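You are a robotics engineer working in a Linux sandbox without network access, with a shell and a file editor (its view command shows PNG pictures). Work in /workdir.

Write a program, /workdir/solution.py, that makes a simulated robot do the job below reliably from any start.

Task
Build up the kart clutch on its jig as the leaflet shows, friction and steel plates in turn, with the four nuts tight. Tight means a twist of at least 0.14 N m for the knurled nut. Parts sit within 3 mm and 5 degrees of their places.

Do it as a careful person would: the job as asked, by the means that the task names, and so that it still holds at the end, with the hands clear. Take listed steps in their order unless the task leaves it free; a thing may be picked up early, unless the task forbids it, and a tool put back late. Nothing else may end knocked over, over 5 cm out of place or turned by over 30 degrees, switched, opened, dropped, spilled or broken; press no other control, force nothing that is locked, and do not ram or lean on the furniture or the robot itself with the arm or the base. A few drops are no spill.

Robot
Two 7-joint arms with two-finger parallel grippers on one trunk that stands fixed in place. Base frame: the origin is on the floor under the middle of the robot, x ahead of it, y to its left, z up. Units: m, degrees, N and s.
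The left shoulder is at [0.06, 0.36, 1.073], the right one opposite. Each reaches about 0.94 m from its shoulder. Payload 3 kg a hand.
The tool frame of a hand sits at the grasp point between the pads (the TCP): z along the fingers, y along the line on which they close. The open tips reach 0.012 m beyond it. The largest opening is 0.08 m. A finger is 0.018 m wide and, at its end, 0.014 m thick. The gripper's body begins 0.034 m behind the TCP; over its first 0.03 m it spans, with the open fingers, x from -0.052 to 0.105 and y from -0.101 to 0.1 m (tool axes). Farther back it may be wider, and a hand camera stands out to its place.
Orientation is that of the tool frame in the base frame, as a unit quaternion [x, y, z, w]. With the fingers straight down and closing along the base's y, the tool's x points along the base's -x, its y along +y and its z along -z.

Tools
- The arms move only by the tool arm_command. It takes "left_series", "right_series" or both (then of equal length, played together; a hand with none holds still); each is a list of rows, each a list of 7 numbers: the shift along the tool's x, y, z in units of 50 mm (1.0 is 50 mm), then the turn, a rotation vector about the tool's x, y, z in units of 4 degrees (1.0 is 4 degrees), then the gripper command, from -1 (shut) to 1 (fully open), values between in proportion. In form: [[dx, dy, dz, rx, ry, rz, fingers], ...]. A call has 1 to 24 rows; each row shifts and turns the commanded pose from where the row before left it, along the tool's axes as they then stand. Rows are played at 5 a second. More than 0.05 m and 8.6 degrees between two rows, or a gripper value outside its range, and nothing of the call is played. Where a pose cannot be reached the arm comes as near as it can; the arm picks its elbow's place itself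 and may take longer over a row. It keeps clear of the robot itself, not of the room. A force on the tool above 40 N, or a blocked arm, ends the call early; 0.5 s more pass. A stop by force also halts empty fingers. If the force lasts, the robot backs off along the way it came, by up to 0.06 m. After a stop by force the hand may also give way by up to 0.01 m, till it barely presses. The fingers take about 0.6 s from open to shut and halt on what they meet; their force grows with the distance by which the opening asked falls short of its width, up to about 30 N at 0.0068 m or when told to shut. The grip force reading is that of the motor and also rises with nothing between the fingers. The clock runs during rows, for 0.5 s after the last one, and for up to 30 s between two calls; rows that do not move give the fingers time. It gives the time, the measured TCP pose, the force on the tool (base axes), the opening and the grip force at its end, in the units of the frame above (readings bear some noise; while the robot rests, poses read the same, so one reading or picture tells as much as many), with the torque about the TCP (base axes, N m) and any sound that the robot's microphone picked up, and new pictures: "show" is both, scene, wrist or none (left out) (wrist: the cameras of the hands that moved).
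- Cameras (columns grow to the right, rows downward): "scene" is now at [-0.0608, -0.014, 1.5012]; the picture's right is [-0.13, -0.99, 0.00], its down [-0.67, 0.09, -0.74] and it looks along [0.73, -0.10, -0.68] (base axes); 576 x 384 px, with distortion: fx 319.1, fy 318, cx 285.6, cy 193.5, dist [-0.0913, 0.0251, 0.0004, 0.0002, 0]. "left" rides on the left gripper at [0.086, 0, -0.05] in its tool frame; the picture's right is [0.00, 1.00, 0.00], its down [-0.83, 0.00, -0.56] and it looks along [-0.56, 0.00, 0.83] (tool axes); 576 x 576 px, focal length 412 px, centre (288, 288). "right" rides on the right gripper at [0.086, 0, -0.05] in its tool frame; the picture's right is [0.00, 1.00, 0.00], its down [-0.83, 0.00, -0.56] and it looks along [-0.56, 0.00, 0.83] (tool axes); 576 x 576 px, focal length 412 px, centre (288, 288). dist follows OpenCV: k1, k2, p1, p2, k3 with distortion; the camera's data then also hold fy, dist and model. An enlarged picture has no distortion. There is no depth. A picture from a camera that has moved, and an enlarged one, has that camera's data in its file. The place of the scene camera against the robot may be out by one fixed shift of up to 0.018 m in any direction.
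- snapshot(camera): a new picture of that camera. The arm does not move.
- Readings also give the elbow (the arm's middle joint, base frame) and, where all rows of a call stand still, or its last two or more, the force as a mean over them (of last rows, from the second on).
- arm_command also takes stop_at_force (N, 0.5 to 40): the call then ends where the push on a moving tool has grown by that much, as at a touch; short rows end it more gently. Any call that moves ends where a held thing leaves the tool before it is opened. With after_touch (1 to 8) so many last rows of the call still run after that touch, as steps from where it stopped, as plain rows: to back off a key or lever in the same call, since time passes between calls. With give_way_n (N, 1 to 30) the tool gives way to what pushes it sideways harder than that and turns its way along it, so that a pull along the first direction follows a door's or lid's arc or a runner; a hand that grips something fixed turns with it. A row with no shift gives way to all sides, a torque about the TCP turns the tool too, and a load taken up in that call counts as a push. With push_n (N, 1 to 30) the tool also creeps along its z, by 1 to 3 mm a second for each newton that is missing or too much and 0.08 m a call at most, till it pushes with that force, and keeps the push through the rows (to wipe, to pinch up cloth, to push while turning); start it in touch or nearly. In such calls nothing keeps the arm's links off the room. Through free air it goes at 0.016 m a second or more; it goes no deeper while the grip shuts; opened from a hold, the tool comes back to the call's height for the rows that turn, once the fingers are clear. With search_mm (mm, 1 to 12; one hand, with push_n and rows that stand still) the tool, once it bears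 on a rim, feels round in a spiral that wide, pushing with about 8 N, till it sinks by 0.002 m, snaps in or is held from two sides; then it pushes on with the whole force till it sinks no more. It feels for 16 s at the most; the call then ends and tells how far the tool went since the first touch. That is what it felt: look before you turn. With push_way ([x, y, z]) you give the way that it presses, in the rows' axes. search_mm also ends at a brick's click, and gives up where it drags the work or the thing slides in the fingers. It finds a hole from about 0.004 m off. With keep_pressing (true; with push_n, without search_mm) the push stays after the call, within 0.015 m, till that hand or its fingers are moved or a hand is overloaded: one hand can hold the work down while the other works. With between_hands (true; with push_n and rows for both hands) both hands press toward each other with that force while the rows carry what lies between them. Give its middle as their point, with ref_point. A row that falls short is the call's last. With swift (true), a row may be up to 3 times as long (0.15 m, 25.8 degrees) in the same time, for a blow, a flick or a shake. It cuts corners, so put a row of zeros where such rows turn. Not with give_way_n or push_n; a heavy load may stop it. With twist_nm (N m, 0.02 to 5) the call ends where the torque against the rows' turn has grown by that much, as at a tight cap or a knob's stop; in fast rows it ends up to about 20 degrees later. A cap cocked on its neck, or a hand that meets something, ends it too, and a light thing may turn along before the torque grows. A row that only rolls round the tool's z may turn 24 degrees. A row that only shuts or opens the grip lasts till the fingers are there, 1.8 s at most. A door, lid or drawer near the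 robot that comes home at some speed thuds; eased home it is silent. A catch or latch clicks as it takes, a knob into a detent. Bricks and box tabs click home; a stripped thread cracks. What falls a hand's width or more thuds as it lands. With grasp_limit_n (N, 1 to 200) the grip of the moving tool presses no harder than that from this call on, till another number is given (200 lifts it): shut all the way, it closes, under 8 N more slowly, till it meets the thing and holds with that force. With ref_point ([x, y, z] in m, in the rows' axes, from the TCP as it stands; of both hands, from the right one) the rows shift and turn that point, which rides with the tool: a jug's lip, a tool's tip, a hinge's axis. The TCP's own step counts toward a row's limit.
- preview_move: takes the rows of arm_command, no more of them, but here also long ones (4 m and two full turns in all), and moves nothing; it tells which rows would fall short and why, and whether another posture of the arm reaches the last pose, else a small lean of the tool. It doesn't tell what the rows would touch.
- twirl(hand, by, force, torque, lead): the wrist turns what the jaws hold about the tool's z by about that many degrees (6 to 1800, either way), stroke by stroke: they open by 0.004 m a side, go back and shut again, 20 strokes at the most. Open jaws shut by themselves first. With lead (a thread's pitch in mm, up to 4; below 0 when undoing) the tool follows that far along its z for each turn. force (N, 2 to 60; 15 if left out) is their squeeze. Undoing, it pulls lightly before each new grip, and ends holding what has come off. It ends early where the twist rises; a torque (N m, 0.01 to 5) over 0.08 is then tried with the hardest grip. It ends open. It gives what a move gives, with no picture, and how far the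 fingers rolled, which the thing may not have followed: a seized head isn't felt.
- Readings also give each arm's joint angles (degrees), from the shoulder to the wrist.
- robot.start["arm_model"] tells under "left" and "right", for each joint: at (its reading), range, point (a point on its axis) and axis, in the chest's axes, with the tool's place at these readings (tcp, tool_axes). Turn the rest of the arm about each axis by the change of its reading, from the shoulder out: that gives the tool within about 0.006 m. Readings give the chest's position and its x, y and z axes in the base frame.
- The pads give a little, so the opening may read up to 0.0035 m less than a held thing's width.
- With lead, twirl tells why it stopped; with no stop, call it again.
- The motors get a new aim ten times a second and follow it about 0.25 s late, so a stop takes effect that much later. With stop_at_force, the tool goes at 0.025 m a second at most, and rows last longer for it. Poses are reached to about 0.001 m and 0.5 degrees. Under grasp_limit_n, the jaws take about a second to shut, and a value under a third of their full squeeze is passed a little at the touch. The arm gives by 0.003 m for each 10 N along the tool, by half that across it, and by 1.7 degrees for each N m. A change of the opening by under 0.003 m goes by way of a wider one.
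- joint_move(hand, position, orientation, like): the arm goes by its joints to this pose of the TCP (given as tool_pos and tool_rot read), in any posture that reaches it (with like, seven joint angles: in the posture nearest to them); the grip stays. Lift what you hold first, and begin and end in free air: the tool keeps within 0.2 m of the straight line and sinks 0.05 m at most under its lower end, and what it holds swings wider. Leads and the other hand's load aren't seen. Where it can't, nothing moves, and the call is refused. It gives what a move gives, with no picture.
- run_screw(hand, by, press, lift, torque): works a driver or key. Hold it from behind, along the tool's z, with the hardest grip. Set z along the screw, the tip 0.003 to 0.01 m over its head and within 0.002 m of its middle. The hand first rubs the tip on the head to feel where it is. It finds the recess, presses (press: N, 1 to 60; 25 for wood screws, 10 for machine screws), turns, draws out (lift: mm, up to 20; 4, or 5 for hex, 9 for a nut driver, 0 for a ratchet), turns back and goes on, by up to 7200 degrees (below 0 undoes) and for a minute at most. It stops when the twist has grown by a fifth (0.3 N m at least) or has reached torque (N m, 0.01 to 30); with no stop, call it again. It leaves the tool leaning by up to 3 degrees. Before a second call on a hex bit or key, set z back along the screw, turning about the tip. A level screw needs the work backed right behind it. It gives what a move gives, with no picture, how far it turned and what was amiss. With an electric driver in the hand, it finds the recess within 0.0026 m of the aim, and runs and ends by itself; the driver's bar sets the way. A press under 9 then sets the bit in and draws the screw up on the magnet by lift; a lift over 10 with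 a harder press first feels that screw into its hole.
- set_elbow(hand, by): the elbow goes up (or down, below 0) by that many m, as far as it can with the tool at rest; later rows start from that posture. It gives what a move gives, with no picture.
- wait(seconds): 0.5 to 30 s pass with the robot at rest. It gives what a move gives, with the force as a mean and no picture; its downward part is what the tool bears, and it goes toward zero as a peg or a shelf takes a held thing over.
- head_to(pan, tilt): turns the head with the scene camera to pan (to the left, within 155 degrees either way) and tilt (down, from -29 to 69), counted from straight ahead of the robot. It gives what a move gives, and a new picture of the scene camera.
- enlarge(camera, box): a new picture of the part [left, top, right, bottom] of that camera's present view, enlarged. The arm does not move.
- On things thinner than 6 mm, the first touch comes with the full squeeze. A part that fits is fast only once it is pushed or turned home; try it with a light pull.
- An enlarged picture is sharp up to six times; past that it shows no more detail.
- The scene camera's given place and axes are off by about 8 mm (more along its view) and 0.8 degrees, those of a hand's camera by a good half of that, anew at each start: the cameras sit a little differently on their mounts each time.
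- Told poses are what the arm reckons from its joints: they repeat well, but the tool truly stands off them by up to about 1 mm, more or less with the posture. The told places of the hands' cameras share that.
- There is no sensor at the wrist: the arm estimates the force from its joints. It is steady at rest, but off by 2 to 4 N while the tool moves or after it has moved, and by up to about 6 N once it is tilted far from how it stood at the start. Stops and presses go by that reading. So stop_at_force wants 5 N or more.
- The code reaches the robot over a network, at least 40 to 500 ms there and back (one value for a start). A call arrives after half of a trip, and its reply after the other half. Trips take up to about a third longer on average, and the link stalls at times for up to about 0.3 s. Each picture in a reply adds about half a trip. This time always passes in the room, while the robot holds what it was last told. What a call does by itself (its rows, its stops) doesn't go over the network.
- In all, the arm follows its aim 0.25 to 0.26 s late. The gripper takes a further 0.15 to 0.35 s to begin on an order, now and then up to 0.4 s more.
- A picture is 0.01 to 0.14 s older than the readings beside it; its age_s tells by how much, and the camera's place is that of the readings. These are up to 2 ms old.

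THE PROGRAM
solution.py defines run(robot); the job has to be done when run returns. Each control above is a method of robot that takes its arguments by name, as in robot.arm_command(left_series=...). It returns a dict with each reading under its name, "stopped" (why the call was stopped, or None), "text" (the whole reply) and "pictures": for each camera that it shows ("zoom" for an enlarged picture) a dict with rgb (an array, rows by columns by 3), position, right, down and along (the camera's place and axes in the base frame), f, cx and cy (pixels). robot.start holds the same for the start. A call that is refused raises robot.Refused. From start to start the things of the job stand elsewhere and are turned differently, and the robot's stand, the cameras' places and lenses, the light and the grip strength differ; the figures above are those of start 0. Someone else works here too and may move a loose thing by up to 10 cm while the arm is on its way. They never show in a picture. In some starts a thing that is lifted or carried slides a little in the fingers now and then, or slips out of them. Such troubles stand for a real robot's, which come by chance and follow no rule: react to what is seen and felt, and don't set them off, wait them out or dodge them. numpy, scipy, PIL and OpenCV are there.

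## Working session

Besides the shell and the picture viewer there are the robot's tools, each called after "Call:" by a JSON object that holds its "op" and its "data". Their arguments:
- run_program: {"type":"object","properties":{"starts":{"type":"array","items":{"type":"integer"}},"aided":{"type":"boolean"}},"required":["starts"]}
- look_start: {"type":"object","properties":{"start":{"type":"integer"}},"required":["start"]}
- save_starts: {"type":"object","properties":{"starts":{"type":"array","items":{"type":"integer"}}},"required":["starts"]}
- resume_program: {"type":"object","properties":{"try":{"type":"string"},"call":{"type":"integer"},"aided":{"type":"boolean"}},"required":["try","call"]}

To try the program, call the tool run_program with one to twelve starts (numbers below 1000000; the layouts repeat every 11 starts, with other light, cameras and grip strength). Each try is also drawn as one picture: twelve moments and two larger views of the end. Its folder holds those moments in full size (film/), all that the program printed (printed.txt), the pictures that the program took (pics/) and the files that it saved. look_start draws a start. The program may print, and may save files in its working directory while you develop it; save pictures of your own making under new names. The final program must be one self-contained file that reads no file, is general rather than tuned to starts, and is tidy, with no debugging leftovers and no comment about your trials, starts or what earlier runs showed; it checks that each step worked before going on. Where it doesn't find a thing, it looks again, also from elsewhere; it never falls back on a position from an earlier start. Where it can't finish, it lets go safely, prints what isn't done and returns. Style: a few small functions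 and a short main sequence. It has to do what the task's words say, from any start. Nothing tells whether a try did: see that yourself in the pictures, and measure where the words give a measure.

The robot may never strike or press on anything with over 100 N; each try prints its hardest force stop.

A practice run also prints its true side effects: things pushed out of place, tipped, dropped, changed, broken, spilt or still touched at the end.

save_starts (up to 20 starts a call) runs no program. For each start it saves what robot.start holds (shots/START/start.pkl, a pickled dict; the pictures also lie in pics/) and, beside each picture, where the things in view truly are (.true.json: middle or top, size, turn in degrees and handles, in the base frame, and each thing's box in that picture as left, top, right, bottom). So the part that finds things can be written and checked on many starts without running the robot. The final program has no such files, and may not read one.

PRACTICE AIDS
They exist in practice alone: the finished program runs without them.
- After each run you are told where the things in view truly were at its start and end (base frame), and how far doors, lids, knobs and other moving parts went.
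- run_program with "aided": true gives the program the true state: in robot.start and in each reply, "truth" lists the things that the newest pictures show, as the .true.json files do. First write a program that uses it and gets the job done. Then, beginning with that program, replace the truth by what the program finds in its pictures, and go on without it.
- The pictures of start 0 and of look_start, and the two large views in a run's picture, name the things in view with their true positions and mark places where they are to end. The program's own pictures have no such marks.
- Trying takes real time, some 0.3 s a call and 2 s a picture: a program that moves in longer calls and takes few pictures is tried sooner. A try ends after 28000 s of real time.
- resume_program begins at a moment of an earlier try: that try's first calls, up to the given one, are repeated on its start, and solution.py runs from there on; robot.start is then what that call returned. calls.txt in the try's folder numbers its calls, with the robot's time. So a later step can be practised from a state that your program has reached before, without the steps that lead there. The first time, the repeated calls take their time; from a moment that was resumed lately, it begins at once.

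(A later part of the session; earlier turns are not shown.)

```bash
cd /workdir; cmp solution.py tmp/solution_036.py && echo same; ls runs/036_start82; ls runs/036_start82/pics | wc -l; for s in 77 78 79 80 81 82 83 84 85 86; do echo $s $(grep -ciE "thud|slip|crack" runs/036_start$s/printed.txt); done; cat src/d_arm.py | sed -n 40,157p
```

```text
same
calls.txt
film
film.png
pics
printed.txt
solution.py
250
77 0
78 0
79 0
80 0
81 0
82 0
83 0
84 0
85 0
86 0
        self.sign = 1 if side == "left" else -1
        shoulder = robot.start["arm_model"][side]["point"][0]
        self.shoulder = 1000 * (np.array(shoulder) + robot.start["chest position"])
        whole = View(robot.start["pictures"][side])
        self.camera, self.focal, self.pixels = inverse(self.pose) @ whole.told, whole.focal, len(whole.rgb)
        self.mount = np.eye(4)
        self.asked_gap = 80.0

    def reading(self, name):
        return np.array(self.reply[f"{self.side}_{name}"], float)

    @property
    def pose(self):
        turn = Rotation.from_quat(self.reading("tool_rot")).as_rotvec(degrees=True)
        return pose(1000 * self.reading("tool_pos"), turn)

    @property
    def gap(self):
        return 1000 * float(self.reading("grip_width"))

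    def azimuth(self, point):
        return bearing_of(point - self.shoulder)

    def wrist_turn(self, tool):
        """The tool's yaw, counted from the middle of the range of the last joint."""
        return wrap(yaw_of(tool @ DOWN) - self.azimuth(tool[:3, 3]) + 47 * self.sign)

    def slack(self, tool):
        """How much further the arm could stretch at this pose."""
        offset = carry(tool, (0, 0, -207)) - self.shoulder
        along = offset @ tool[:3, 2]
        return STRETCH - np.hypot(along, np.sqrt(offset @ offset - along ** 2) - 88)

    def reaches(self, tool):
        return self.slack(tool) >= 0 and abs(self.wrist_turn(tool)) < 150

    def path(self, goal, speed):
        """Poses from here to the goal, one for each row, with the wrist turning the way that it can."""
        ends = []
        for tool in (self.pose, goal):
            yaw = self.wrist_turn(tool) + self.azimuth(tool[:3, 3]) - 47 * self.sign
            ends.append(np.r_[tool[:3, 3], turn_of(tool @ DOWN @ level((0, 0, 0), -yaw))[:2], yaw])
        change = ends[1] - ends[0]
        rows = max(np.linalg.norm(change[:3]) / (speed / 5), np.linalg.norm(change[3:]) / min(7.8, speed / 12))
        steps = [0.4, 0.8] + [1.0] * int(np.ceil(rows - 2.4)) + [0.8, 0.4] if rows > 2 else [1.0] * int(rows + 1)
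        stages = ends[0] + np.outer(np.r_[0, np.cumsum(steps)] / sum(steps), change)
        return [pose(s[:3], (*s[3:5], 0)) @ level((0, 0, 0), s[5]) @ DOWN for s in stages]

    def play(self, poses, gaps=None, **options):
        """Goes through the poses, one for each row after the first. Tells whether a stop that was asked for came."""
        gaps = np.clip(gaps or [self.asked_gap] * (len(poses) - 1), 0, 80).tolist()
        steps = [inverse(a) @ b for a, b in zip(poses, poses[1:])]
        rows = [np.r_[step[:3, 3] / 50, turn_of(step) / 4, gap / 40 - 1].tolist() for step, gap in zip(steps, gaps)]
        self.asked_gap = gaps[-1]
        for first in range(0, len(rows), 24):
            self.reply = self.robot.arm_command(**{f"{self.side}_series": rows[first:first + 24]}, **options)
            why = self.reply["stopped"]
            if why and ("left the tool" in why or not options.keys() - {"swift"}):
                raise Setback(f"the {self.side} arm was {why}")
            if why:
                return True
        return False

    def move(self, goal, speed=230.0, settle=0, **options):
        """Goes straight to the goal at `speed` mm/s. Tells whether a stop that was asked for came."""
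        stopped = self.play(self.path(goal, speed) + [goal] * settle, **options)
        if not stopped and np.linalg.norm(self.pose[:3, 3] - goal[:3, 3]) > 15:
            raise Setback(f"the {self.side} arm fell short")
        return stopped

    def feel(self, goal):
        """Goes gently toward the goal, as far as it can without pushing."""
        return self.move(goal, settle=2, stop_at_force=6)

    def line_up(self, goal):
        """Goes gently to the goal, and comes again from a little higher if the tool ends beside it."""
        for tries_left in (2, 1, 0):
            if self.feel(goal) or apart(self.pose, goal) < 0.7 or not tries_left:
                return
            note("line up", self.pose[:3, 3] - goal[:3, 3])
            self.move(raised(goal, 4), 60)

    def take_posture(self, angles):
        """Brings the joints near to these angles if that can be done, with the tool where it is."""
        with suppress(self.robot.Refused):
            self.reply = self.robot.joint_move(hand=self.side, position=self.reading("tool_pos").tolist(),
                                               orientation=self.reading("tool_rot").tolist(), like=angles)

    def set_gap(self, gap):
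        self.play([self.pose] * 2, [gap])

    def look(self, at=None, size=0.0):
        """A picture of the hand's camera: the whole view, or one enlarged to `size` mm round a point."""
        fingers = Shape("fingers", 0, 0, [], [block(*box) for box in hand_boxes(self.gap)[4:]])
        if at is None:
            picture = self.robot.snapshot(camera=self.side)["pictures"][self.side]
        else:
            local = carry(inverse(self.pose @ self.camera @ self.mount), at)
            zoom, limit = self.focal / max(local[2], 30), self.pixels
            half = int(np.clip(zoom * size / 2, limit / 12, limit / 2))
            u, v = np.clip(zoom * local[:2] + limit / 2, half, limit - half).astype(int).tolist()
            box = [u - half, v - half, u + half, v + half]
            picture = self.robot.enlarge(camera=self.side, box=box)["pictures"]["zoom"]
        return View(picture, self.mount, [Thing(fingers, self.pose)])

    def close_up(self, thing, margin):
        return self.look(thing.middle, 2.3 * thing.shape.radius + thing.shape.height / 2 + margin)

    def viewpoint(self, at, yaw, lean, distance, aside=0.0):
        """A pose in reach that shows a point from at least that distance, `aside` degrees over the picture's middle."""
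        turn = tool_pose((0, 0, 0), self.azimuth(at) + yaw, lean)
        for extra in range(0, 400, 10):
            tool = shifted(turn, at - carry(turn @ self.camera @ pose(turn=(aside, 0, 0)), (0, 0, distance + extra)))
            if self.reaches(tool):
                return tool
        return None
```

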